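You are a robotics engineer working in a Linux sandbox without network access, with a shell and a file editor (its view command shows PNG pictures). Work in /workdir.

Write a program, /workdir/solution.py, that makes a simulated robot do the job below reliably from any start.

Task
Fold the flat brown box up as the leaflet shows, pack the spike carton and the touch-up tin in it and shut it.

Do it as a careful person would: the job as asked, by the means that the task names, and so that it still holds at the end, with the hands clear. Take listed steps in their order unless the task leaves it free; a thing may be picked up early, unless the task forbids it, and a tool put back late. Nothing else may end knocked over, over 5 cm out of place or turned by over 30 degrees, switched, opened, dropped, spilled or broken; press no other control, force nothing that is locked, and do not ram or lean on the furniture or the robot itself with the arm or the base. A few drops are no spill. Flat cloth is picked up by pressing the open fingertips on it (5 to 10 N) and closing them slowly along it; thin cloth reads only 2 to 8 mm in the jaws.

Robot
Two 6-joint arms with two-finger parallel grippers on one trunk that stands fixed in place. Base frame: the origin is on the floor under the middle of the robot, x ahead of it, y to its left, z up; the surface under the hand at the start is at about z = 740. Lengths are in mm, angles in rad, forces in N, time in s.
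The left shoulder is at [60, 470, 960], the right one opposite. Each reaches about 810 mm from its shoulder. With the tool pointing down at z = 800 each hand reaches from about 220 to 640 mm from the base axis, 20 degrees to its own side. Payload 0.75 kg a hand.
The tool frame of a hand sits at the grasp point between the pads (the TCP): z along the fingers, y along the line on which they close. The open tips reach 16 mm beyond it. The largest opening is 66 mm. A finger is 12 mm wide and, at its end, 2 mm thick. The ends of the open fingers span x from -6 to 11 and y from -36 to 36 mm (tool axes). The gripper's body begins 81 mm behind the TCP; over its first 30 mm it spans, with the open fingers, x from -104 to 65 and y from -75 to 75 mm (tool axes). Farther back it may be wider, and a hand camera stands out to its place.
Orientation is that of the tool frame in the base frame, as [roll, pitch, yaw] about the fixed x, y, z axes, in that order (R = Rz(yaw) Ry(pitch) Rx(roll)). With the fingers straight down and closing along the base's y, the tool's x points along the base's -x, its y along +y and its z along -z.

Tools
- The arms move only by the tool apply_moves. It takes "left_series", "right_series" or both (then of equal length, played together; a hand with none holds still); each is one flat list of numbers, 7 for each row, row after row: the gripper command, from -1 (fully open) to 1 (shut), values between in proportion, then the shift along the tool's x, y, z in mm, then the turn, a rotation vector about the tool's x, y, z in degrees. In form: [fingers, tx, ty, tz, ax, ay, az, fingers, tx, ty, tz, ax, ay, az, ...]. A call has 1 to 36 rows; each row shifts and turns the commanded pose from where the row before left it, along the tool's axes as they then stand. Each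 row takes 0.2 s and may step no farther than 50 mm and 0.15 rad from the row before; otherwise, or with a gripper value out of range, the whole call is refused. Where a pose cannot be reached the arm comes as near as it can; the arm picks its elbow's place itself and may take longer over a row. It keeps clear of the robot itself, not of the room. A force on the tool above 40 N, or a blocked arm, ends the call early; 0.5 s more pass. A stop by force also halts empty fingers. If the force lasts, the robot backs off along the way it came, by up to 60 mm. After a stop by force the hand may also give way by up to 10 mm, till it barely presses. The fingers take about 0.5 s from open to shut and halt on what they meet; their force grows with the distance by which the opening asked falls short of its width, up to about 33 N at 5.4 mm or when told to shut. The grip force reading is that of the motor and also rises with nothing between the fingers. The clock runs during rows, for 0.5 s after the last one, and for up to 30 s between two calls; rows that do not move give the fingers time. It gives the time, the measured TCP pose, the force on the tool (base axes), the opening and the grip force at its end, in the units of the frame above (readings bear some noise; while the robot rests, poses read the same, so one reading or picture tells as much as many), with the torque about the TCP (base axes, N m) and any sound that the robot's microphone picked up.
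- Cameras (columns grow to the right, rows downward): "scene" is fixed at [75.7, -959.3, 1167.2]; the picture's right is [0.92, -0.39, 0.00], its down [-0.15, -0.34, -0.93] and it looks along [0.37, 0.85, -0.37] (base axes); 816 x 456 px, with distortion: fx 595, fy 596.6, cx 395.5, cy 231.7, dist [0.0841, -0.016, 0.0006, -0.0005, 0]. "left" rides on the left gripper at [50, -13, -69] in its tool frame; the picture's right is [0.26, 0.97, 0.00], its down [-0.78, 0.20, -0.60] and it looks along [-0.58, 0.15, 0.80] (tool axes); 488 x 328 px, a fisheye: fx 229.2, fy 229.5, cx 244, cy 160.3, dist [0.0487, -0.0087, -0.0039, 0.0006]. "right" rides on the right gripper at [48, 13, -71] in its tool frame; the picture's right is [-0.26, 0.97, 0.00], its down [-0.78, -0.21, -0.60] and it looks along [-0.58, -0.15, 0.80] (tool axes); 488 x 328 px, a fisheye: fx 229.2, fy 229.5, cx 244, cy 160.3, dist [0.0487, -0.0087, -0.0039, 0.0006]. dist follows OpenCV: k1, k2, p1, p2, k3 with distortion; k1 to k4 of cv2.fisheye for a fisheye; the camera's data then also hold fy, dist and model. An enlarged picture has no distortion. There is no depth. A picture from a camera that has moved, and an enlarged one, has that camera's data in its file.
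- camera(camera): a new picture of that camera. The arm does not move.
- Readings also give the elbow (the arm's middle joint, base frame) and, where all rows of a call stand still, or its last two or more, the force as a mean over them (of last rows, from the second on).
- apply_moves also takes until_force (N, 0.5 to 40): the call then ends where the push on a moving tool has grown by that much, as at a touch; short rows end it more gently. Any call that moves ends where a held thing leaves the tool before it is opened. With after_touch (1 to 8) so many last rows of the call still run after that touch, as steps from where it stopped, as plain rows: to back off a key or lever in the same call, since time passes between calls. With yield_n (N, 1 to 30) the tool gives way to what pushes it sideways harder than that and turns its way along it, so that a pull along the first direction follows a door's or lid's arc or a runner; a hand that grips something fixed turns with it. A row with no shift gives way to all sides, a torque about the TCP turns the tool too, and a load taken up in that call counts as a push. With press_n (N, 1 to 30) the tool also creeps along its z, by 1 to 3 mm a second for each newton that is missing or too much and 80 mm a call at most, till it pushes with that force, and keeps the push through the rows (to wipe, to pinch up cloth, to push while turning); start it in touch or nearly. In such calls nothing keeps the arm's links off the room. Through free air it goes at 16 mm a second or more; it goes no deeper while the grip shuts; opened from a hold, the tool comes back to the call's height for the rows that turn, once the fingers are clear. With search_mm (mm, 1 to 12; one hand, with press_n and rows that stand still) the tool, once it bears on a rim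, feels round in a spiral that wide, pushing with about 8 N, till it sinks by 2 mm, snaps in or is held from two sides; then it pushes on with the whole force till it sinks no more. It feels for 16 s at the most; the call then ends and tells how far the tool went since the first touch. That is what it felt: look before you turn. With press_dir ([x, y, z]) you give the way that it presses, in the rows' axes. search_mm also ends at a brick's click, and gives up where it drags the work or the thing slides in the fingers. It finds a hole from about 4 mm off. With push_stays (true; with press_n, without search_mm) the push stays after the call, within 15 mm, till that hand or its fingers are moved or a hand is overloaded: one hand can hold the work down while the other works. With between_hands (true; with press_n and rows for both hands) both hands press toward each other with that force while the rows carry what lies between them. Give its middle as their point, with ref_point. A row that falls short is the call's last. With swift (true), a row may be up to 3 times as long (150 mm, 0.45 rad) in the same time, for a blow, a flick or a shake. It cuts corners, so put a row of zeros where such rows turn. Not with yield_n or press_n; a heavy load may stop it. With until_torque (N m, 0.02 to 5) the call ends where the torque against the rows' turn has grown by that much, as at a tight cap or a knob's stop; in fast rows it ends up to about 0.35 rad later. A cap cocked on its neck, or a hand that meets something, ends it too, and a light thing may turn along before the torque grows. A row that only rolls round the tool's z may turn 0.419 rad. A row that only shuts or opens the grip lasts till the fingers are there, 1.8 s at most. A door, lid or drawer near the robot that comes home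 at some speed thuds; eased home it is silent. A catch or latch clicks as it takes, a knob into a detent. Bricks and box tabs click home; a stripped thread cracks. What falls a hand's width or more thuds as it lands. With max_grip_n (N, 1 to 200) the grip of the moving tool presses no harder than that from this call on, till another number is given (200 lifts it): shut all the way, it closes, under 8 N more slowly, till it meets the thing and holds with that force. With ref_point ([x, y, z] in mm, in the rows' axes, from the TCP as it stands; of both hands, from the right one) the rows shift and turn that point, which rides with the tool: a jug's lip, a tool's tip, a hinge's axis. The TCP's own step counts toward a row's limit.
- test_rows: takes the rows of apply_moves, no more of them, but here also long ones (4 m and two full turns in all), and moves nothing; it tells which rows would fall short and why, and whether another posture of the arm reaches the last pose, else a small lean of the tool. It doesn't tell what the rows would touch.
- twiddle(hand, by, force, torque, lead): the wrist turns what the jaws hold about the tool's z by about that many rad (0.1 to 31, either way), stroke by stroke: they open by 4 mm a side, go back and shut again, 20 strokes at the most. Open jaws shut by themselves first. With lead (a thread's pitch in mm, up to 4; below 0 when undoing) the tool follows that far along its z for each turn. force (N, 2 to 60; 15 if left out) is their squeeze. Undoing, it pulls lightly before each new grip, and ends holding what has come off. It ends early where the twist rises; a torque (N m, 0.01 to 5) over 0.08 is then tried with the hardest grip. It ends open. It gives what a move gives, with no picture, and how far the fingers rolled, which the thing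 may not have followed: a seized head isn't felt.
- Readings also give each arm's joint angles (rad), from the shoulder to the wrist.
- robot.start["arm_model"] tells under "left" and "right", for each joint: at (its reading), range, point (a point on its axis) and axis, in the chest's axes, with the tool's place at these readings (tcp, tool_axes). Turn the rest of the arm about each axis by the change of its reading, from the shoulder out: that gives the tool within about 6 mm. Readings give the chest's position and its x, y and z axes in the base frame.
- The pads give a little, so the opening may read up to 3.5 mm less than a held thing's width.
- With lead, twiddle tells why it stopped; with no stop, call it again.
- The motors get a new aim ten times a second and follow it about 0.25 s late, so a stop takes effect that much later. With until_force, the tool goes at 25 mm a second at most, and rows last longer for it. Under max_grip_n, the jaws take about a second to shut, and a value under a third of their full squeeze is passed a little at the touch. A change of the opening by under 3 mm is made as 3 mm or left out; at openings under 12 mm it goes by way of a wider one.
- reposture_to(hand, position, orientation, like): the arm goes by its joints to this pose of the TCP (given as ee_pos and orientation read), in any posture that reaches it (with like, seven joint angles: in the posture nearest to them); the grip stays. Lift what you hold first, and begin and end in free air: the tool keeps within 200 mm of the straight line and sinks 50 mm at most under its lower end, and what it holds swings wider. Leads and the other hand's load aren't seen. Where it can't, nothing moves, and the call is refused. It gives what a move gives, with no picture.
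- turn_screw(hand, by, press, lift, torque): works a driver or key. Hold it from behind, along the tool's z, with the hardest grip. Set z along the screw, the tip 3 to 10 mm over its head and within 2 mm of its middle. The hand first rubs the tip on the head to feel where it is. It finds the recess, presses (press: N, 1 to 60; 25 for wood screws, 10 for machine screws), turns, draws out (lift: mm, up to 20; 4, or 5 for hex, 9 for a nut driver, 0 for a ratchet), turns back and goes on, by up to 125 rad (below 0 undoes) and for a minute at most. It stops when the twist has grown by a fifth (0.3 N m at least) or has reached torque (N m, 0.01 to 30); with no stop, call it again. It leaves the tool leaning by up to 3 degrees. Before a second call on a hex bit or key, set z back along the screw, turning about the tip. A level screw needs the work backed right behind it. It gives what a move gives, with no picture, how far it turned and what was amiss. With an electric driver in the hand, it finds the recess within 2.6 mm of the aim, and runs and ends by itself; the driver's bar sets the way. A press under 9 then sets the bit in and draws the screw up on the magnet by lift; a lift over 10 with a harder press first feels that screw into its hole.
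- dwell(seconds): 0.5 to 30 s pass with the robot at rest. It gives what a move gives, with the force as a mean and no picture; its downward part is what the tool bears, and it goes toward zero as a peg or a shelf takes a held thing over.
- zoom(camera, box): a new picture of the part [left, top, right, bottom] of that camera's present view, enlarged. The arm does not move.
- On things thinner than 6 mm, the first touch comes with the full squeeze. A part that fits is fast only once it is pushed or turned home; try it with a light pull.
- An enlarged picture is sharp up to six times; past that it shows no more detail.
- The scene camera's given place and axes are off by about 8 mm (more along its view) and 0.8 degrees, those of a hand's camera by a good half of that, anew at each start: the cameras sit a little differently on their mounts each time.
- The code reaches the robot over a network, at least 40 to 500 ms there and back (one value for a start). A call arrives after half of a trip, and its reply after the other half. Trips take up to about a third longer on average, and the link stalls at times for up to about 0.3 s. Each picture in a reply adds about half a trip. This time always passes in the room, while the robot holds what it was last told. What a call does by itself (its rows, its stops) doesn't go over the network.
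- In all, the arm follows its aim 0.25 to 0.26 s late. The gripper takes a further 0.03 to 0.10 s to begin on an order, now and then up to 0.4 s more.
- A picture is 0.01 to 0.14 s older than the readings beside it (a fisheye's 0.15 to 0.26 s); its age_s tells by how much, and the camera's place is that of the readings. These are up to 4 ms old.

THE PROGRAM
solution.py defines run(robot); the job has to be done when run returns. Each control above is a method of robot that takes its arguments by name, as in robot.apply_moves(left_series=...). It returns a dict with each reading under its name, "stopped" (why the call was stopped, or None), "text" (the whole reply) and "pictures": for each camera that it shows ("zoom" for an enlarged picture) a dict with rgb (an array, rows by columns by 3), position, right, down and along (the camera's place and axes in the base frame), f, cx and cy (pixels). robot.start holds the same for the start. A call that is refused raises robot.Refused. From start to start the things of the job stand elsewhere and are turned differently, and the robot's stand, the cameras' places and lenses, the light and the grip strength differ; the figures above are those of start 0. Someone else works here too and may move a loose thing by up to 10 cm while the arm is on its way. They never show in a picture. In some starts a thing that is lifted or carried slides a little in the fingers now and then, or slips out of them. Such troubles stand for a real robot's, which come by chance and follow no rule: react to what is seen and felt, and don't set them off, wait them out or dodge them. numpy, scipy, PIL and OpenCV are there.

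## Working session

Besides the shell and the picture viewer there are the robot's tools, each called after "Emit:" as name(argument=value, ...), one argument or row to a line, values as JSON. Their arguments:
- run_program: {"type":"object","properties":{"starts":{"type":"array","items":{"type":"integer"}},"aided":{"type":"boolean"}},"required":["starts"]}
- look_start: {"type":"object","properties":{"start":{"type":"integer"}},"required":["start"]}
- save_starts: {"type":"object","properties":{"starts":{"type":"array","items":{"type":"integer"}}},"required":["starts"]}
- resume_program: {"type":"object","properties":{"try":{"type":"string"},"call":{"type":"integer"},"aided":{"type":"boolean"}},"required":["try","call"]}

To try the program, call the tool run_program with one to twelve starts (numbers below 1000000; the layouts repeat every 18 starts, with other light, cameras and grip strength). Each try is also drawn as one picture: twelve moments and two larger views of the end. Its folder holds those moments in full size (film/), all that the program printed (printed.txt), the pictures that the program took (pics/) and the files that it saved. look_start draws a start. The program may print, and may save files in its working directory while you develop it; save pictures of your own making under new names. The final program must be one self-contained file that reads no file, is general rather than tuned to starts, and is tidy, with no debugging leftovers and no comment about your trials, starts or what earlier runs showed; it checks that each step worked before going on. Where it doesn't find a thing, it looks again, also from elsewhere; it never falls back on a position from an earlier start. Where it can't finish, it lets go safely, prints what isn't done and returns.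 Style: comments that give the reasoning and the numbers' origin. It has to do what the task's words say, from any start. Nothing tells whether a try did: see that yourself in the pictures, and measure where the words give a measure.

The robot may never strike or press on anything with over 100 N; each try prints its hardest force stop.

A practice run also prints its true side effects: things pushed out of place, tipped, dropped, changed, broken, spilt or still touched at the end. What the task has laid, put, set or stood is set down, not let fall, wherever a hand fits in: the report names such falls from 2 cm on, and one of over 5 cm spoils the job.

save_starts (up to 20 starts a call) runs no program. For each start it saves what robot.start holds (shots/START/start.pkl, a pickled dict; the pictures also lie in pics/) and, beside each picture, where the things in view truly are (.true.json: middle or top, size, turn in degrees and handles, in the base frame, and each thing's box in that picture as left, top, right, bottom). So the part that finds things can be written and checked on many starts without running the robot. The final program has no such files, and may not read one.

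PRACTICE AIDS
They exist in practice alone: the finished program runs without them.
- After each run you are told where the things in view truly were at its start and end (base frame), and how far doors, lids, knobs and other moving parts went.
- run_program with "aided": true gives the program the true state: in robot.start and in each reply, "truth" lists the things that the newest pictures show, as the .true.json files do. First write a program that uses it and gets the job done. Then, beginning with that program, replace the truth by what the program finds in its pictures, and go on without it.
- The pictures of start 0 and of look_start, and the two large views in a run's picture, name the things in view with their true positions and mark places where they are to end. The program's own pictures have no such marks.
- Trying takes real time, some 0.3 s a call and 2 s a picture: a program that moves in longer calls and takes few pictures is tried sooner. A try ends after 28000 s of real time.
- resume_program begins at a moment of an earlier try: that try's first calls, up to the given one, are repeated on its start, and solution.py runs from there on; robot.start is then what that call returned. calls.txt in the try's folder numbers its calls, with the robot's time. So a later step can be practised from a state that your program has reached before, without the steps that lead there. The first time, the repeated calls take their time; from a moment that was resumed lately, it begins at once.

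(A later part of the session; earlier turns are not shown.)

```bash
cd /workdir; cat src/c_motion.py src/e_vision.py src/h_items.py; cat dev/x3.py dev/mk.sh dev/sum.sh; ps aux | grep python | head
```

```text
# ---------------------------------------------------------------- moving both arms

class Arms:
    """Turns poses into rows. The joints are soft and sticky, so each command leads its aim by what
    the joints will lag and by what they will give under the load that the hand is to push with.

    Poses and forces, in and out, are true ones in `frame`, which is the box's; `offset` holds how far
    each joint truly stands from its reading."""

    def __init__(self, robot):
        self.robot, self.reply, self.heard = robot, robot.start, ''
        self.frame, self.offset = np.eye(4), {h: np.zeros(6) for h in HANDS}
        self.opening = {h: float(robot.start[h + '_gripper_width']) for h in HANDS}
        self.rest()

    def rest(self):
        """After a stop the robot's commands are where the hands are."""
        self.sent = {h: self.read(h) for h in HANDS}
        self.goal = dict(self.sent)
        self.load = {h: np.zeros(3) for h in HANDS}
        self.drag = {h: np.zeros(6) for h in HANDS}

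    def read(self, hand):
        return pose(Rotation.from_euler('xyz', self.reply[hand + '_orientation']).as_matrix(), self.reply[hand + '_ee_pos'])

    def true(self, hand, T):
        return inv(self.frame) @ bent(hand, T, self.offset[hand])

    def as_read(self, hand, T):
        return bent(hand, self.frame @ T, -self.offset[hand])

    def at(self, hand):
        return self.true(hand, self.read(hand))

    def aim(self, hand):
        return self.true(hand, self.goal[hand])

    def tip(self, hand):
        return tip_of(self.at(hand))

    def force(self, hand):
        """The force that the hand is meant to exert."""
        return self.frame[:3, :3].T @ self.load[hand]

    def width(self, hand):
        return self.reply[hand + '_gripper_width']

    def command(self, hand, load):
        q = joints(hand, self.goal[hand])
        return tool_at(hand, q + STICTION * self.drag[hand] + yielding(hand, q, load))

    def path(self, ways, step, turn, swing):
        """Cuts the ways into rows of (pose, opening); the k-th entries of both hands are reached together."""
        now = {h: (self.goal[h], self.opening[h]) for h in ways}
        rows = []
        for k in range(max(map(len, ways.values()))):
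            lines, count = {}, 1
            for h, way in ways.items():
                entry = way[min(k, len(way) - 1)]
                T, opening = entry if isinstance(entry, tuple) else (None, entry) if np.isscalar(entry) else (entry, now[h][1])
                start, end = now[h][0], now[h][0] if T is None else self.as_read(h, T)
                if swing:
                    ends = joints(h, start), joints(h, end)
                    lines[h] = lambda t, h=h, q=ends: tool_at(h, q[0] + t * (q[1] - q[0]))
                else:
                    lines[h] = lambda t, a=start, b=end: between(a, b, t)
                marks = [lines[h](t) for t in np.linspace(0, 1, 11 if swing else 2)]
                longest = max(apart(a, b, step, turn) for a, b in zip(marks, marks[1:]))
                count = max(count, int(np.ceil((len(marks) - 1) * longest - 1e-6)))
                now[h] = end, opening
            rows += [{h: (lines[h]((i + 1) / count), now[h][1]) for h in ways} for i in range(count)]
        return rows

    def go(self, ways, step=30.0, turn=7.0, hold=0, swing=False, push=None, press=None, along=-UP, free=False, **options):
        """ways: for each hand a list of poses, openings or (pose, opening), or one of these.

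        push: the force that a hand is to exert by the end. press: the robot keeps this force `along` a
        direction by itself. free: the move ends in free air, so what is left of the error is made up
        for in the next move. swing: go by the joints instead of in a straight line."""
        rows = self.path({h: w if isinstance(w, list) else [w] for h, w in ways.items()}, step, turn, swing)
        want = {h: self.frame[:3, :3] @ push[h] if h in (push or ()) else self.load[h] for h in ways}
        pressing = {}
        if press:
            # The robot takes one direction in tool axes for both hands, so two hands get their mean.
            way = unit(sum(self.goal[h][:3, :3].T @ self.frame[:3, :3] @ along for h in ways))
            pressing = {h: self.goal[h][:3, :3] @ way for h in ways}
            want = {h: w + (press - w @ pressing[h]) * pressing[h] for h, w in want.items()}
            options.update(press_n=press, press_dir=way.tolist())
        commands = []
        for k, row in enumerate(rows + rows[-1:] * hold):
            for h, (T, opening) in row.items():
                if not press:
                    self.drag[h] = np.clip(self.drag[h] + (joints(h, T) - joints(h, self.goal[h])) / 0.3, -1, 1)
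                self.goal[h], self.opening[h] = T, opening
                self.load[h] = self.load[h] + (want[h] - self.load[h]) / max(len(rows) - k, 1)
            commands.append({h: (self.command(h, self.load[h]), self.opening[h]) for h in row})
        self.send(commands, pressing, options)
        for h in ways:
            off = self.read(h)[:3, 3] - self.goal[h][:3, 3]
            if press:
                self.goal[h] = moved(self.goal[h], (off @ pressing[h]) * pressing[h])
                self.sent[h] = self.command(h, self.load[h])
            elif free:
                self.sent[h] = moved(self.sent[h], off)

    def send(self, commands, pressing, options):
        carrying, slips = options.pop('carrying', False), 0
        while commands:
            series, played = {h + '_series': [] for h in commands[0]}, []
            while commands and len(played) < 36:
                parts = int(max(apart(self.sent[h], T, 46, 8.2) for h, (T, _) in commands[0].items())) + 1
                for h, (T, opening) in commands[0].items():
                    T, R = between(self.sent[h], T, 1 / parts), self.sent[h][:3, :3]
                    shift, self.sent[h] = T[:3, 3] - self.sent[h][:3, 3], T
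                    if pressing:
                        shift -= (shift @ pressing[h]) * pressing[h]
                    grip = float(np.clip(1 - 2 * opening / OPEN, -1, 1))
                    series[h + '_series'] += [grip, *(R.T @ shift).tolist(), *rotvec(R.T @ T[:3, :3]).tolist()]
                played.append(commands.pop(0) if parts == 1 else commands[0])
            self.reply = self.robot.apply_moves(**series, **options)
            self.heard += ' '.join(re.findall(r'heard: (.*)', self.reply['text']))
            why = self.reply['stopped'] or ('out of reach' if 'out of reach' in self.reply['text'] else None)
            if not why:
                continue
            row, slips = re.search(r'row (\d+)', why), slips + 1
            if 'left the tool' not in why or carrying or not row or slips > 5:
                self.rest()
                raise Trouble(why)
            # Card that slides out from between the fingers counts as a lost load. Nothing is wrong then,
            # but the stop has taken the push off both hands, so that is put back before going on.
            self.sent = {h: self.read(h) for h in HANDS}
            idle = {h: (self.command(h, 0.85 * self.load[h]), self.opening[h]) for h in HANDS if not pressing}
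            commands = played[int(row[1]) - 1:] + commands
            commands = [{**idle, **each} for each in commands[:1] + commands]


# ---------------------------------------------------------------- seeing

CARD_TINT = 0.45                # log(red / blue) of the card, over that of the bench
CORNERS = np.array([[9.7, -33, 15.3], [9.7, 33, 15.3]])     # corners of the open fingertips nearest the camera


def pick(image, uv):
    """Image values at pixel positions of any shape; 0 outside."""
    flat = np.ascontiguousarray(uv, np.float32).reshape(-1, 2)
    rows = np.pad(flat, ((0, 512 - len(flat) % 512), (0, 0))).reshape(-1, 512, 2)
    values = cv2.remap(image, rows, None, cv2.INTER_LINEAR)
    return values.reshape(-1, *image.shape[2:])[:len(flat)].reshape(uv.shape[:-1] + image.shape[2:])


class View:
    """One picture. `given` is where its camera is said to be, T where it is believed to be."""

    def __init__(self, name, picture, tool, bench=None):
        self.name, self.lens, self.tool = name, picture, tool
        self.T = self.given = pose(np.column_stack([picture[k] for k in ('right', 'down', 'along')]), picture['position'])
        rgb = cv2.GaussianBlur(picture['rgb'].astype(np.float32), (0, 0), 0.7) + 2
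        self.size = rgb.shape[:2]
        tint, light = np.log(rgb[..., 0] / rgb[..., 2]), np.log(rgb.mean(2))
        self.bench = self.bench_colour(tint, light) if bench is None else bench
        self.tint, self.light = (tint - self.bench[0]) / CARD_TINT, light - self.bench[1]
        # The robot is dark grey and hides what is behind it. Shaded card is as dark, but the redder for it,
        # the print on the items is blue, and thin dark lines are the card's cut edges.
        dark = (self.light < np.where(self.tint > -0.6, -0.85, -2)) & (self.tint + self.light < 0)
        dark = cv2.morphologyEx(np.uint8(dark), cv2.MORPH_OPEN, np.ones((5, 5), np.uint8))
        self.known = 1 - cv2.dilate(dark, np.ones((5, 5), np.uint8)).astype(np.float32)
        self.card = np.clip(self.tint, 0, 1)
        self.vote = (2 * self.card - 1) * self.known

    def bench_colour(self, tint, light):
        """The bench is the least red of the large, bright areas in front of the robot."""
        grid = np.stack(np.meshgrid(np.arange(220, 640, 8), np.arange(-380, 200, 8), [TABLE]), -1).reshape(-1, 3)
        uv = self.project(grid)
        uv = uv[((uv > 2) & (uv < np.array(self.size[::-1]) - 3)).all(1)]
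        tints, lights = pick(tint, uv), pick(light, uv)
        bright = lights > np.percentile(lights, 80) - 0.6
        grey = bright & (np.abs(tints - np.percentile(tints[bright], 15)) < 0.1)
        return np.median(tints[grey]), np.median(lights[grey])

    def project(self, points, T=None):
        x, y, z = np.moveaxis(xf(inv(self.T if T is None else T), points), -1, 0)
        lens, k = self.lens, self.lens.get('dist')
        if lens.get('model') == 'fisheye':
            r = np.hypot(x, y) + 1e-9
            t = np.minimum(np.arctan2(r, z), 1.6)
            t2 = t * t
            scale = t * (1 + t2 * (k[0] + t2 * (k[1] + t2 * (k[2] + t2 * k[3])))) / r
            x, y = x * scale, y * scale
        else:
            x, y = x / np.maximum(z, 1), y / np.maximum(z, 1)
            if k is not None:
                r2 = np.minimum(x * x + y * y, 1.5)
                scale = 1 + r2 * (k[0] + r2 * (k[1] + r2 * k[4]))
                x, y = (x * scale + 2 * k[2] * x * y + k[3] * (r2 + 2 * x * x),
                        y * scale + k[2] * (r2 + 2 * y * y) + 2 * k[3] * x * y)
        return np.stack([lens['cx'] + lens['f'] * x, lens['cy'] + lens.get('fy', lens['f']) * y], -1)

    def cover(self, where):
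        """The pixels that the card would cover."""
        mask = np.zeros(self.size, np.uint8)
        for T, points in zip(where, RINGS):
            low, high = (np.clip(16 * self.project(xf(T, points + z * UP)), -1e5, 1e5) for z in (0, CARD))
            for ring in (low, (low + high) / 2, high):
                cv2.fillPoly(mask, [ring.astype(np.int32)], 1, shift=4)
        return mask.astype(np.float32)

    def outline(self, where):
        """The card's silhouette: panels, flat points, pixels, outward normals and pixels per mm."""
        a, b, c = (self.project(lying(where, RIM_PANEL, RIM + step)) for step in (0, CARD * UP, RIM_WAY))
        scale = np.linalg.norm(c - a, axis=1, keepdims=True) + 1e-9
        normal = (c - a)[:, ::-1] * [1, -1] / scale
        mask, found = self.cover(where), []
        for n in (normal, -normal):
            outer = (dot(b - a, n) > 0)[:, None]
            uv = np.where(outer, b, a)
            free = pick(mask, uv[:, None] + n[:, None] * np.array([2.0, 4.0, 6.0])[:, None]).max(1) < 0.3
            found.append(np.c_[RIM_PANEL, RIM + outer * CARD * UP, uv, n, scale][free & (pick(mask, uv - n) > 0.5)])
        found = np.vstack(found)
        return found[:, 0].astype(int), found[:, 1:4], found[:, 4:6], found[:, 6:8], found[:, 8]

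    def edges(self, uv, normal, reach):
        """Along each normal: how far off the step from card to bench lies, if there is one, and if it could show."""
        steps = np.arange(-reach - 4, reach + 5)
        line = uv[:, None] + normal[:, None] * steps[:, None]
        values, known = pick(self.card, line), pick(self.known, line)
        n = 2 * reach + 3
        drop = sum(values[:, 3 - i:3 - i + n] - values[:, 3 + i:3 + i + n] for i in (1, 2, 3)) / 3
        clear = np.min([known[:, i:i + n] for i in range(7)], 0) > 0.5
        rank = np.where(clear, drop * (1 - 0.4 * (steps[3:-3] / reach) ** 2), 0)[:, 1:-1]
        rows, best = np.arange(len(uv)), rank.argmax(1) + 1
        before, peak, after = (drop[rows, best + i] for i in (-1, 0, 1))
        fine = np.clip(0.5 * (before - after) / np.minimum(before - 2 * peak + after, -1e-3), -1, 1)
        return steps[3:-3][best] + fine, clear[rows, best] & (peak > 0.35), clear[:, reach + 1]


    def fingertips(self, others):
        """The top corners of the open fingers, which stay dark wedges whatever passes behind them."""
        light = np.max([view.light for view in [self] + others], 0)
        corners = []
        for guess, way in zip(self.project(xf(self.tool, CORNERS)), ((0.5, -0.87), (-0.35, -0.94))):
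            u, v = (guess - (45, 40)).astype(int)
            patch = cv2.resize(np.exp(light[v:v + 85, u:u + 90]), None, fx=4, fy=4)
            dark, bright = np.percentile(patch, [4, 60])
            _, labels, stats, _ = cv2.connectedComponentsWithStats((patch < 0.6 * dark + 0.4 * bright).astype(np.uint8))
            pixels = np.argwhere(labels == 1 + stats[1:, cv2.CC_STAT_AREA].argmax())[:, ::-1]
            out = pixels @ way
            corners.append((pixels[out > out.max() - 1].mean(0) + 0.5) / 4 - 0.5 + (u, v))
        return np.array(corners)

# ---------------------------------------------------------------- the bench and the things on it

# Where the hands look from at first. Fingertip (left hand; the right one mirrors it), way and angle of
# the lean, and the line on which the jaws close.
SURVEY = [(np.array([400, 330, 230]), np.array([0, 1]), 16, np.array([1, 0, 0])),
          (np.array([370, 150, 260]), np.array([-1, 0]), 12, np.array([0, 1, 0])),
          (np.array([350, 120, 170]), np.array([0, -1]), 20, np.array([0, 1, 0]))]
# An item's frame lies under its middle; the jaws close along its y. Sizes as measured in pictures.
CARTON, TIN = 'spike carton', 'touch-up tin'
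ITEM_WIDTH, ITEM_HEIGHT = {CARTON: 50.0, TIN: 54.0}, 20.5
ITEM_POINTS = {CARTON: spread(whole([(47.5, -25), (47.5, 25)]), 12) + 18 * UP,
               TIN: spread([27 * np.array(cs(a)) for a in range(0, 360, 30)], 14) + 18 * UP}
BENCH_X, BENCH_Y = np.arange(180, 760, 5.0), np.arange(-560, 480, 5.0)
BENCH_CELLS = np.stack(np.meshgrid(BENCH_X, BENCH_Y, indexing='ij'), -1)


def on_bench(chart, points):
    """What a chart of the bench says at these points."""
    return pick(chart, (points[..., [1, 0]] - [BENCH_Y[0], BENCH_X[0]]) / 5)


def from_above(views, xs, ys, height, layers):
    """Some layers of the views, laid on a level plane and averaged, and how well each cell was seen."""
    grid = np.stack(np.meshgrid(xs, ys, [TABLE + height], indexing='ij'), -1)[:, :, 0]
    total, weight = 0, 1e-9
    for view in views:
        uv, ray = view.project(grid), grid - view.T[:3, 3]
        # Near, steep views count most: they are sharp, and tall things hide little in them.
        w = pick(view.known, uv) * (ray[..., 2] / dot(ray, ray) * 300) ** 4 * (ray @ view.T[:3, 2] > 0)
        total, weight = total + pick(np.dstack(layers(view)), uv).reshape(*w.shape, -1) * w[..., None], weight + w
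    return total / weight[..., None], weight


def item_marks(name, x, y):
    """The tests for an item at these points of its frame: (layer, where it is high, where it is low)."""
    if name == TIN:
        r = np.hypot(x, y)
        return [(0, r < 21, (r > 22) & (r < 30))]
    top, near = (abs(x) < 47.5) & (abs(y) < 25), (abs(x) < 56) & (abs(y) < 33)
    stripe = top & (y > 9)
    return [(0, stripe, near & ~stripe & (y > 0)), (1, top & ~stripe, near & ~top | stripe)]


def find_item(views, name, xs, ys, yaws):
    """The best place for an item on this grid, and how well it fits. The tin's lid is blue; the
    carton is white with a blue stripe along one side."""
    step = xs[1] - xs[0]
    pad = step * np.arange(1, int(66 / step))
    wide = [np.r_[v[0] - pad[::-1], v, v[-1] + pad] for v in (xs, ys)]
    layers = lambda view: [np.clip(-view.tint / 0.6 - 0.3, 0, 1), np.clip(view.light / 0.5, -1.5, 1)]
    picture = from_above(views, *wide, ITEM_HEIGHT, layers)[0].astype(np.float32)
    u, v = np.meshgrid(*[np.r_[-pad[::-1], 0, pad]] * 2, indexing='ij')
    best = -1.0, None
    for yaw in yaws if name == CARTON else [0]:
        c, s = cs(yaw)
        scores = [cv2.matchTemplate(np.ascontiguousarray(picture[..., layer]), np.float32(high / high.sum() - low / low.sum()), cv2.TM_CCORR)
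                  for layer, high, low in item_marks(name, c * u + s * v, c * v - s * u)]
        score = np.prod(np.clip(scores, 0, 1), 0) ** (1 / len(scores))
        i, j = np.unravel_index(score.argmax(), score.shape)
        best = max(best, (score[i, j], (xs[i], ys[j], yaw)), key=lambda entry: entry[0])
    return best


def locate_item(views, name, near=None, within=0):
    """The pose of an item, looked for near a place or all over the bench; None if it does not show."""
    xs, ys = (np.arange(200, 700, 4.0), np.arange(-420, 440, 4.0)) if near is None else (v + np.arange(-within, within + 1, 4.0) for v in near[:2])
    x, y, yaw = find_item(views, name, xs, ys, range(0, 360, 10))[1]
    fine = np.arange(-6, 6.1, 1.0)
    score, place = find_item(views, name, x + fine, y + fine, yaw + 1.5 * fine)
    return on_table(*place) if score > 0.35 else None


def bare(view):
    """The pixels that look like bench, grey and even, and those far enough from the robot's outline to tell."""
    contrast = cv2.morphologyEx(cv2.GaussianBlur(view.light, (0, 0), 1.0), cv2.MORPH_GRADIENT, np.ones((5, 5), np.uint8))
    tells = cv2.erode(view.known, np.ones((9, 9), np.uint8))
    return [tells * ((abs(view.tint) < 0.35) & (view.light > -0.5) & (contrast < 0.13)), tells]


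def bench_map(views, covered):
    """For each cell its distance from the rim of the free bench, and points of the fixtures at that rim.

    covered: points of the box and the items, under which the bench is free too."""
    share, weight = from_above(views, BENCH_X, BENCH_Y, 0, bare)
    free, weight = np.uint8(share[..., 0] > 0.5 * share[..., 1]), weight * share[..., 1]
    for x, y, z in covered:
        cv2.circle(free, (round((y - BENCH_Y[0]) / 5), round((x - BENCH_X[0]) / 5)), 4 if z < TABLE + 6 else 6, 1, -1)
    _, labels, stats, _ = cv2.connectedComponentsWithStats(cv2.morphologyEx(free, cv2.MORPH_OPEN, np.ones((7, 7), np.uint8)))
    free = binary_fill_holes(labels == 1 + stats[1:, cv2.CC_STAT_AREA].argmax())
    # Beyond the bench's left end is air. The leaflet and the rack stand at the back; neither is tall at its foot.
    end = BENCH_Y[free[(BENCH_X > 300) & (BENCH_X < 550)].mean(0) > 0.5].max()
    x, y = np.meshgrid(BENCH_X, BENCH_Y, indexing='ij')
    depth = 5 * distance_transform_edt(~free) * ((x > 450) & (y < end - 30) & (weight > 1e-2))
    fixtures = [np.c_[x[ring], y[ring], np.full(ring.sum(), TABLE + z)][::3]
                for z, inside in ((30, 10), (95, 35)) for ring in [(depth >= inside) & (depth < inside + 5)]]
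    return np.float32(5 * distance_transform_edt(np.pad(free, 1))[1:-1, 1:-1]), np.vstack(fixtures)
import glob, copy
CFG = dict(resume=None, stop=None, truth=True, quiet=())
class Stop(Exception): pass
class Dev(Job):
    def __init__(s, spy):
        s.spy, s.shown, s.states, s.t0 = spy, {}, {}, time.time()
        if CFG['resume']:
            run, n = CFG['resume']; d = (glob.glob(f'/workdir/runs/{run}') or sorted(glob.glob(f'/workdir/runs/{run}_*')))[-1]
            st = pickle.load(open(d + '/states.pkl', 'rb'))[n]; spy.start = st['arms']['reply']; spy.last = spy.start
            Job.__init__(s, spy); spy.n = n; spy.T = st['T']; s.first = CFG.get('first', st['what'])
            s.arms.__dict__.update(st['arms']); s.sight.__dict__.update(st['sight']); s.__dict__.update(st['job'])
        else: Job.__init__(s, spy); s.first = None
    def keep(s, what):
        s.states[s.spy.n] = copy.deepcopy(dict(what=what, T=s.spy.T, arms={k: v for k, v in s.arms.__dict__.items() if k != 'robot'},
            sight={k: v for k, v in s.sight.__dict__.items() if k not in ('robot', 'arms')},
            job={k: v for k, v in s.__dict__.items() if k not in ('spy', 'shown', 'states', 't0', 'arms', 'sight', 'go', 'aim', 'tip', 'first')}))
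    def steps(s):
        on = s.first is None
        for step in Job.steps(s):
            on = on or step[0] == s.first
            if step[0] == CFG['stop']: s.keep(step[0]); log(s.spy.n, 'STOP', step[0]); raise Stop()
            if on: yield step
    def status(s):
        a = s.spy.angles(); out = []
        if a:
            for k, v in a.items():
                if abs(v - s.shown.get(k, 0)) > 1.5: out.append('%s=%d' % (SHORT[k], round(v))); s.shown[k] = v
            p = s.spy.place(); q = s.shown.get('place')
            if q is None or np.hypot(*(p - q)[:2]) > 1.5 or abs((p[2] - q[2] + 180) % 360 - 180) > 0.7:
                out.append('box' + I(p) + ('' if q is None else 'd' + I(place_of(inv(on_table(*q)) @ on_table(*p))))); s.shown['place'] = p
            for name in CARTON, TIN:
                if name in s.spy.T:
                    t = s.spy.T[name]; c = np.r_[t.get('centre', t.get('top')), t.get('yaw', 0) * (name == CARTON), t.get('tilt', 0)]
                    if np.abs(c - s.shown.get(name, 0)).max() > 2: out.append(name[-3:] + I(c)); s.shown[name] = c
        if s.arms.heard != s.shown.get('heard', ''): out.append('HEARD ' + s.arms.heard[len(s.shown.get('heard', '')):]); s.shown['heard'] = s.arms.heard
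        return ' '.join(out)
    def note(s, what, *w):
        if what == 'step': s.keep(w[0]); log('\n%d ==== %s  t=%.0f real=%.0f' % (s.spy.n, w[0], s.arms.reply['t'], time.time() - s.t0)); return
        if what == 'travel' and w[0] >= 8: return
        if what == 'look':
            cams, q, x, ang = w; p = s.spy.place(); a = s.spy.angles()
            txt = '%s %s' % (''.join(c[0] for c in cams), ','.join('%.2f/%d' % k for k in q))
            if p is not None: txt += ' err' + I(np.r_[(x[:3] - p)[:2], (x[2] - p[2] + 180) % 360 - 180])
            txt += ' d' + I(place_of(inv(s.B) @ on_table(*x[:3])))
            if a: txt += ''.join(' %s%+d' % (SHORT[k], round(v - a[k])) for k, v in ang.items() if k in a and abs(v - a[k]) > 3.5)
        elif what == 'plan':
            how = w[1]; txt = 'm=%.0f ' % w[0]
            if how: txt += how[0] + ''.join(' along%s side%d flip%d' % (I(k.origin[:2]), k.side, k.flip) for k in how if isinstance(k, Across))
        else:
            txt = ''
            for k in w:
                if isinstance(k, str) and k in HANDS:
                    txt += ' %s%s%s w%d f%s' % (k[0].upper(), I(s.tip(k)), I(s.tip(k) - tip_of(s.aim(k))), round(s.arms.width(k)), I(s.B[:3, :3].T @ s.arms.reply[k + '_ft_force']))
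                elif isinstance(k, np.ndarray): txt += ' ' + I(place_of(k) if k.ndim == 2 else k)
                else: txt += ' %.1f' % k if isinstance(k, float) else ' ' + str(k)
        log(s.spy.n, what, txt.strip(), '|', s.status())
    def read_angles(s, views, names):
        if CFG['truth']: s.angles.update({k: v if abs(v) > 1.5 else 0.0 for k, v in s.spy.angles().items()})
        else: Job.read_angles(s, views, names)
def run(robot):
    spy = Spy(robot); J = Dev(spy); spy.job = J
    try:
        if not CFG['resume']:
            J.begin(); log('begin', I(place_of(J.B)), {k[-3:]: None if T is None else I(place_of(T)) for k, T in J.items.items()}, '|', J.status())
        J.work(); log('DONE', J.status())
    except Stop: pass
    except Exception: log(traceback.format_exc()[-1200:])
    spy.n in J.states or J.keep('end'); log('end n=%d t=%.0f real=%.0f' % (spy.n, J.arms.reply['t'], time.time() - J.t0))
    pickle.dump(J.states, open('states.pkl', 'wb')); spy.save()
#!/bin/bash
# mk.sh ["python for CFG.update(...)"] [extra dev file]: src/* plus dev parts -> solution.py
cd /workdir; cat src/[a-z]_*.py dev/z_dev.py dev/x3.py $2 > solution.py; echo "CFG.update($1)" >> solution.py; python3 -m py_compile solution.py
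#!/bin/bash
# sum.sh RUN: one line per start
for d in $(ls -d /workdir/runs/$1_*/ | sort -V); do echo -n "$(basename $d): "; grep -E "====|trouble|^end|Error|Trouble:|^DONE" $d/log.txt | sed -E 's/ +t=[0-9]+ real=[0-9]+$//; s/^[0-9]+ ==== //; s/ \|.*//; s/\(the readings.*//; s/ side//; s/back ear/be/; s/front ear/fe/; s/spike //; s/touch-up //; s/stopped in row [0-9]+ //; s/the force on the tool passed its limit at//' | cut -c1-90 | tr '\n' ';'; echo; done
agent    13255  0.0  0.0   4320  2612 ?        S    21:47   0:00 grep python
```

```bash
cd /workdir; cat src/a_maths.py src/b_arm.py; cat dev/z_dev.py; cat dev/ev.py dev/iset.py dev/ev.sh
```

```text
import re
from functools import cache, partial
from itertools import product

import cv2
import numpy as np
from scipy.linalg import block_diag
from scipy.ndimage import binary_fill_holes, distance_transform_edt
from scipy.spatial import KDTree
from scipy.spatial.distance import cdist
from scipy.spatial.transform import Rotation

TABLE = 740.0                   # height of the bench top
UP = np.array([0.0, 0.0, 1.0])
HANDS = ('left', 'right')
OTHER = {'left': 'right', 'right': 'left'}


class Trouble(Exception):
    """A step did not go as planned; the hands back off and the job is looked at anew."""


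# ---------------------------------------------------------------- poses (4 x 4, mm and degrees)

def unit(v):
    v = np.asarray(v, float)
    return v / np.linalg.norm(v)


def cs(deg):
    return np.cos(np.radians(deg)), np.sin(np.radians(deg))


def dot(a, b):
    return (a * b).sum(-1)


def cross(a, b):
    return a[..., [1, 2, 0]] * b[..., [2, 0, 1]] - a[..., [2, 0, 1]] * b[..., [1, 2, 0]]


def turned(vector):
    """Rotation matrix of a rotation vector."""
    return cv2.Rodrigues(np.radians(np.asarray(vector, float)))[0]


def rot(axis, deg):
    return turned(unit(axis) * deg)


def rotvec(R):
    return np.degrees(Rotation.from_matrix(R).as_rotvec())


def pose(R, p):
    T = np.eye(4)
    T[:3, :3], T[:3, 3] = R, p
    return T


def inv(T):
    return pose(T[:3, :3].T, -T[:3, :3].T @ T[:3, 3])


def xf(T, points):
    return np.asarray(points, float) @ T[:3, :3].T + T[:3, 3]


def about(point, R):
    return pose(R, point - R @ point)


def moved(T, shift):
    return pose(T[:3, :3], T[:3, 3] + shift)


def rise(T, height):
    return moved(T, height * UP)


def on_table(x, y, yaw):
    return pose(rot(UP, yaw), [x, y, TABLE])


def place_of(T):
    return np.array([T[0, 3], T[1, 3], np.degrees(np.arctan2(T[1, 0], T[0, 0]))])


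def between(A, B, share):
    R = A[:3, :3] @ turned(share * rotvec(A[:3, :3].T @ B[:3, :3]))
    return pose(R, A[:3, 3] + share * (B[:3, 3] - A[:3, 3]))


def apart(A, B, mm, deg):
    """Distance of two poses in steps of at most mm and deg."""
    turn = np.linalg.norm(rotvec(A[:3, :3].T @ B[:3, :3]))
    return max(np.linalg.norm(A[:3, 3] - B[:3, 3]) / mm, turn / deg)


def frame(z, y):
    """Axes with this z, and y as near as can be to the one given."""
    z = unit(z)
    y = unit(np.asarray(y, float) - z * (z @ y))
    return np.column_stack([cross(y, z), y, z])


def lean(toward, deg):
    """Direction that points down, leaning by deg toward a level direction."""
    c, s = cs(deg)
    return np.r_[s * unit(toward[:2]), -c]


# ---------------------------------------------------------------- one arm's geometry
# Lengths from the arm model: shoulder to elbow, elbow to wrist, wrist to TCP. The joints are taken as
# waist azimuth, upper arm elevation, elbow bend, forearm roll, wrist pitch and wrist roll.

SHOULDER = {'left': np.array([60.0, 470, 960]), 'right': np.array([60.0, -470, 960])}
UPPER, FORE, HAND = 305.9, 300.0, 200.0
TIP = 16.0                      # the fingertips' reach beyond the TCP
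OPEN, SHUT = 66.0, 0.0          # openings of the jaws
STIFFNESS = np.array([60.0, 290, 300, 24, 140, 12])         # N m / rad, measured by pressing on the bench
STICTION = np.array([0.15, 0.8, 0.4, 0.2, 0.3, 0.15])       # degrees that each joint stays behind its command


def bearing(azimuth, elevation):
    return np.stack([np.cos(elevation) * np.cos(azimuth), np.cos(elevation) * np.sin(azimuth), np.sin(elevation)], -1)


def wrist_of(hand, T):
    """From the shoulder to the wrist. Like `joints` and `ease`, it takes one pose or an array of them."""
    return T[..., :3, 3] - HAND * T[..., :3, 2] - SHOULDER[hand]


def joints(hand, T):
    y, z, wrist = T[..., :3, 1], T[..., :3, 2], wrist_of(hand, T)
    d, azimuth = np.sqrt(dot(wrist, wrist)), np.arctan2(wrist[..., 1], wrist[..., 0])
    up = np.arcsin(wrist[..., 2] / d) + np.arccos(np.minimum((d * d + UPPER ** 2 - FORE ** 2) / (2 * d * UPPER), 1))
    bend = np.arccos(np.minimum((d * d - UPPER ** 2 - FORE ** 2) / (2 * UPPER * FORE), 1))
    along, aside = bearing(azimuth, up - bend), bearing(azimuth + np.pi / 2, 0 * d)
    above = cross(along, aside)
    pitch, roll = np.arccos(np.clip(dot(z, along), -1, 1)), np.arctan2(dot(z, aside), -dot(z, above))
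    axis = np.cos(roll)[..., None] * aside + np.sin(roll)[..., None] * above
    return np.degrees([azimuth, up, bend, roll, pitch, np.arctan2(dot(cross(axis, y), z), dot(axis, y))])


def tool_at(hand, q):
    azimuth, up, bend, roll, pitch, spin = np.radians(q)
    along, aside = bearing(azimuth, up - bend), bearing(azimuth + np.pi / 2, 0)
    axis = np.cos(roll) * aside + np.sin(roll) * cross(along, aside)
    z = np.cos(pitch) * along + np.sin(pitch) * cross(axis, along)
    y = np.cos(spin) * axis + np.sin(spin) * cross(z, axis)
    return pose(np.column_stack([cross(y, z), y, z]), SHOULDER[hand] + UPPER * bearing(azimuth, up) + FORE * along + HAND * z)


def bent(hand, T, change):
    """The pose T after this change of the joints."""
    q = joints(hand, T)
    return tool_at(hand, q + change) @ inv(tool_at(hand, q)) @ T


def tip_of(T):
    return T[..., :3, 3] + TIP * T[..., :3, 2]


def yielding(hand, q, force):
    """Degrees by which each joint gives way to a force on the fingertips."""
    here = tip_of(tool_at(hand, q))
    levers = np.array([tip_of(tool_at(hand, q + 0.01 * e)) - here for e in np.eye(6)]) / np.radians(0.01)
    return np.degrees(levers @ force / 1000 / STIFFNESS)


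def give(hand, T, force):
    """How far the soft arm gives way to a force on the fingertips."""
    q = joints(hand, T)
    return np.linalg.norm(tip_of(tool_at(hand, q + 0.01 * yielding(hand, q, force))) - tip_of(tool_at(hand, q))) / 0.01


def ease(hand, T):
    """Roughly the mm left to the arm's limits: full stretch, joint stops and the straight wrist."""
    _, up, _, roll, pitch, spin = joints(hand, T)
    d = np.linalg.norm(wrist_of(hand, T), axis=-1)
    return np.min([595 - d, d - 180, 6 * (up - 11), 2 * (pitch - 18), 2 * (120 - pitch),
                   2 * (110 - abs(roll)), 2 * (165 - abs(spin))], 0)


def tip_pose(p, z, y):
    """The pose with the middle of the fingertips at p."""
    R = frame(z, y)
    return pose(R, np.asarray(p, float) - TIP * R[:, 2])


def finger_pose(p, z, side, flip, opening=OPEN):
    """The pose with the tip of the finger on that side at p; flip says which way round the hand is."""
    T = tip_pose(p, z, flip * np.asarray(side, float))
    return moved(T, -flip * opening / 2 * T[:3, 1] - 2 * T[:3, 0])


# ================================================================ development only
import pickle, time, traceback
np.set_printoptions(precision=1, suppress=True, linewidth=200)
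TRUE = {'front': 'front wall', 'top': 'wall top', 'inner': 'inner wall', 'back': 'back wall', 'lid': 'lid', 'flap': 'lid flap',
        'side+': 'right side', 'side-': 'left side', 'front ear+': 'right front ear', 'front ear-': 'left front ear',
        'back ear+': 'right back ear', 'back ear-': 'left back ear', 'wing+': 'right lid wing', 'wing-': 'left lid wing'}
SHORT = {'front': 'FW', 'top': 'WT', 'inner': 'IW', 'back': 'BW', 'lid': 'L', 'flap': 'LF', 'side+': 'S+', 'side-': 'S-', 'front ear+': 'fe+', 'front ear-': 'fe-', 'back ear+': 'be+', 'back ear-': 'be-', 'wing+': 'W+', 'wing-': 'W-', 'floor': 'T'}
def log(*a):
    with open('log.txt', 'a') as f: print(*a, file=f)
def I(v): return '(' + ','.join('%d' % round(float(k)) for k in v) + ')'
class Spy:
    def __init__(s, robot):
        s.robot, s.start, s.T, s.n, s.shots, s.last, s.rec, s.job = robot, robot.start, {}, 0, [], robot.start, [], None; s.take(robot.start)
    def take(s, r):
        for t in r.get('truth') or []: s.T[t['name'].replace('flat brown box ', '')] = t
    def __getattr__(s, name):
        def call(*a, **k):
            r = getattr(s.robot, name)(*a, **k); s.n += 1; s.take(r)
            if name == 'camera':
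                s.shots.append(dict(n=s.n, name=k['camera'], picture=r['pictures'][k['camera']], angles=s.angles(), place=s.place(), T=dict(s.T),
                                    read={q: s.last[q] for q in s.last if q.endswith(('_ee_pos', '_orientation', '_gripper_width'))}))
            elif name != 'zoom':
                s.last = r; A = s.job.arms
                s.rec.append(dict(n=s.n, r={q: r[q] for q in r if q not in ('pictures', 'truth')}, sent=dict(A.sent), goal=dict(A.goal), load=dict(A.load), frame=A.frame, offset=dict(A.offset),
                                  opts={q: len(v) // 7 if 'series' in q else v for q, v in k.items()}, angles=s.angles(), place=s.place(), items={q: s.T.get(q) for q in (CARTON, TIN)}))
            return r
        return call
    def angles(s):
        if 'flat brown box' not in s.T: return None
        a = {n: s.T[t]['now'] for n, t in TRUE.items() if t in s.T}; a['floor'] = float(s.T['flat brown box']['tilt'])
        if 'back' in a: a['back'] -= a['floor']
        return a
    def place(s):
        b = s.T.get('flat brown box')
        if not b: return None
        if b['tilt'] > 3 and 'back wall' in s.T:
            w = s.T['back wall']; yaw = np.degrees(np.arctan2(w['axis'][1], w['axis'][0]))
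            return np.r_[np.array(w['pivot'][:2]) - 81.5 * np.array(cs(yaw + 90)), yaw]
        return np.array([*b['centre'][:2], b['yaw']])
    def save(s): pickle.dump(s.shots, open('shots.pkl', 'wb')); pickle.dump(s.rec, open('rec.pkl', 'wb'))
"""ev.py MODE PART: MODE exp (from expected+before), bef (from before only), neg (previous pictures, expected angles)"""
exec(open('/workdir/dev/iset.py').read())
SH={'front': 'FW', 'top': 'WT', 'inner': 'IW', 'back': 'BW', 'lid': 'L', 'flap': 'LF', 'floor': 'T'}
def expected(e, last):
    ch={k for k in PANELS if abs(e['true'][k]-last[k])>8}
    w=e['what']
    if not ch and w not in('tabs','tabs again'): return {}
    if 'side' in w:
        t=[k for k in ch if k.startswith('side')]
        return {t[0]:94,'front ear'+t[0][-1]:-41,'back ear'+t[0][-1]:-41} if t else {}
    if 'ear' in w: return {w:80,'side'+w[-1]:90}
    if 'wing' in w: return {w:94}
    return {'front bent':{'front':23,'top':0,'inner':0},'front wall':{'front':90,'top':80,'inner':100},'tabs':{'top':90,'inner':90},'tabs again':{'top':90,'inner':90},
      'back wall':{'floor':36,'back':0} if 'floor' in ch else {},'flap':{'flap':68} if 'flap' in ch else {},'lid up':{'floor':0,'back':32},'lid shut':{'back':88,'lid':95,'flap':85}}.get(w,{})
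mode,part=sys.argv[1],int(sys.argv[2]); out=[]
for run in RUNS[part::2][:int(sys.argv[3]) if len(sys.argv)>3 else 99]:
    D=load(run); last=dict.fromkeys(PANELS,0.); prev=None
    for e in D:
        e['true']={**dict.fromkeys(PANELS,0.),**e['true']}
        exp=expected(e,last); use=prev if mode=='neg' else e
        if exp and use:
            t=time.time(); S,views=setup(use); S.loosen(4,1.5); hope={**last,**exp}; start=last if mode=='bef' else hope
            x,P,_,q=S.fit(views,start,{k:3. for k in start if abs(start[k])>2},(16,10,6,4)); q0=agreement(q)
            a=Likeness(views,on_table(*x[BOX]),S.chart).best_angles([last] if mode=='bef' else [hope,last],list(exp))
            x,P,a2,q=S.fit(views,a,{k:3. for k in a if abs(a[k])>2},(16,10,6,4))
            out.append(dict(run=run,n=use['n'],what=e['what'],names=list(exp),true=use['true'],a=a,a2=a2,q0=q0,q=agreement(q),t=time.time()-t))
        last={k:v if abs(v)>1.5 else 0. for k,v in e['true'].items()}; prev=e
pickle.dump(out,open(f'/tmp/ev_{mode}{part}.pkl','wb'))
exec(open('/workdir/dev/off2.py').read())
def load(run): return pickle.load(open(f'/workdir/data/insp_{run}.pkl','rb'))
RUNS=[f.split('insp_')[1][:-4] for f in sorted(glob.glob('/workdir/data/insp_*.pkl'))]
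def setup(e):
    A=FA(); S=Sight(A,A); S.__dict__.update(pickle.loads(pickle.dumps(e['sight']))); views=[]
    for s in e['shots']: A.cur=s; views.append(S.view(s['name']))
    return S,views
def truefit(e):
    S,views=setup(e); S.loosen(6,2); a={k:v if abs(v)>1.5 else 0. for k,v in e['true'].items()}
    x,P,ang,q=S.fit(views,a,{},(16,10,6,4)); S.accept(x,P,views); return S,views,a,q
#!/bin/bash
cd /workdir; export OMP_NUM_THREADS=1 OPENBLAS_NUM_THREADS=1; python3 dev/ev.py $1 0 $2 & (sleep 1; python3 dev/ev.py $1 1 $2) ; wait; python3 dev/evs.py $1 $3
```

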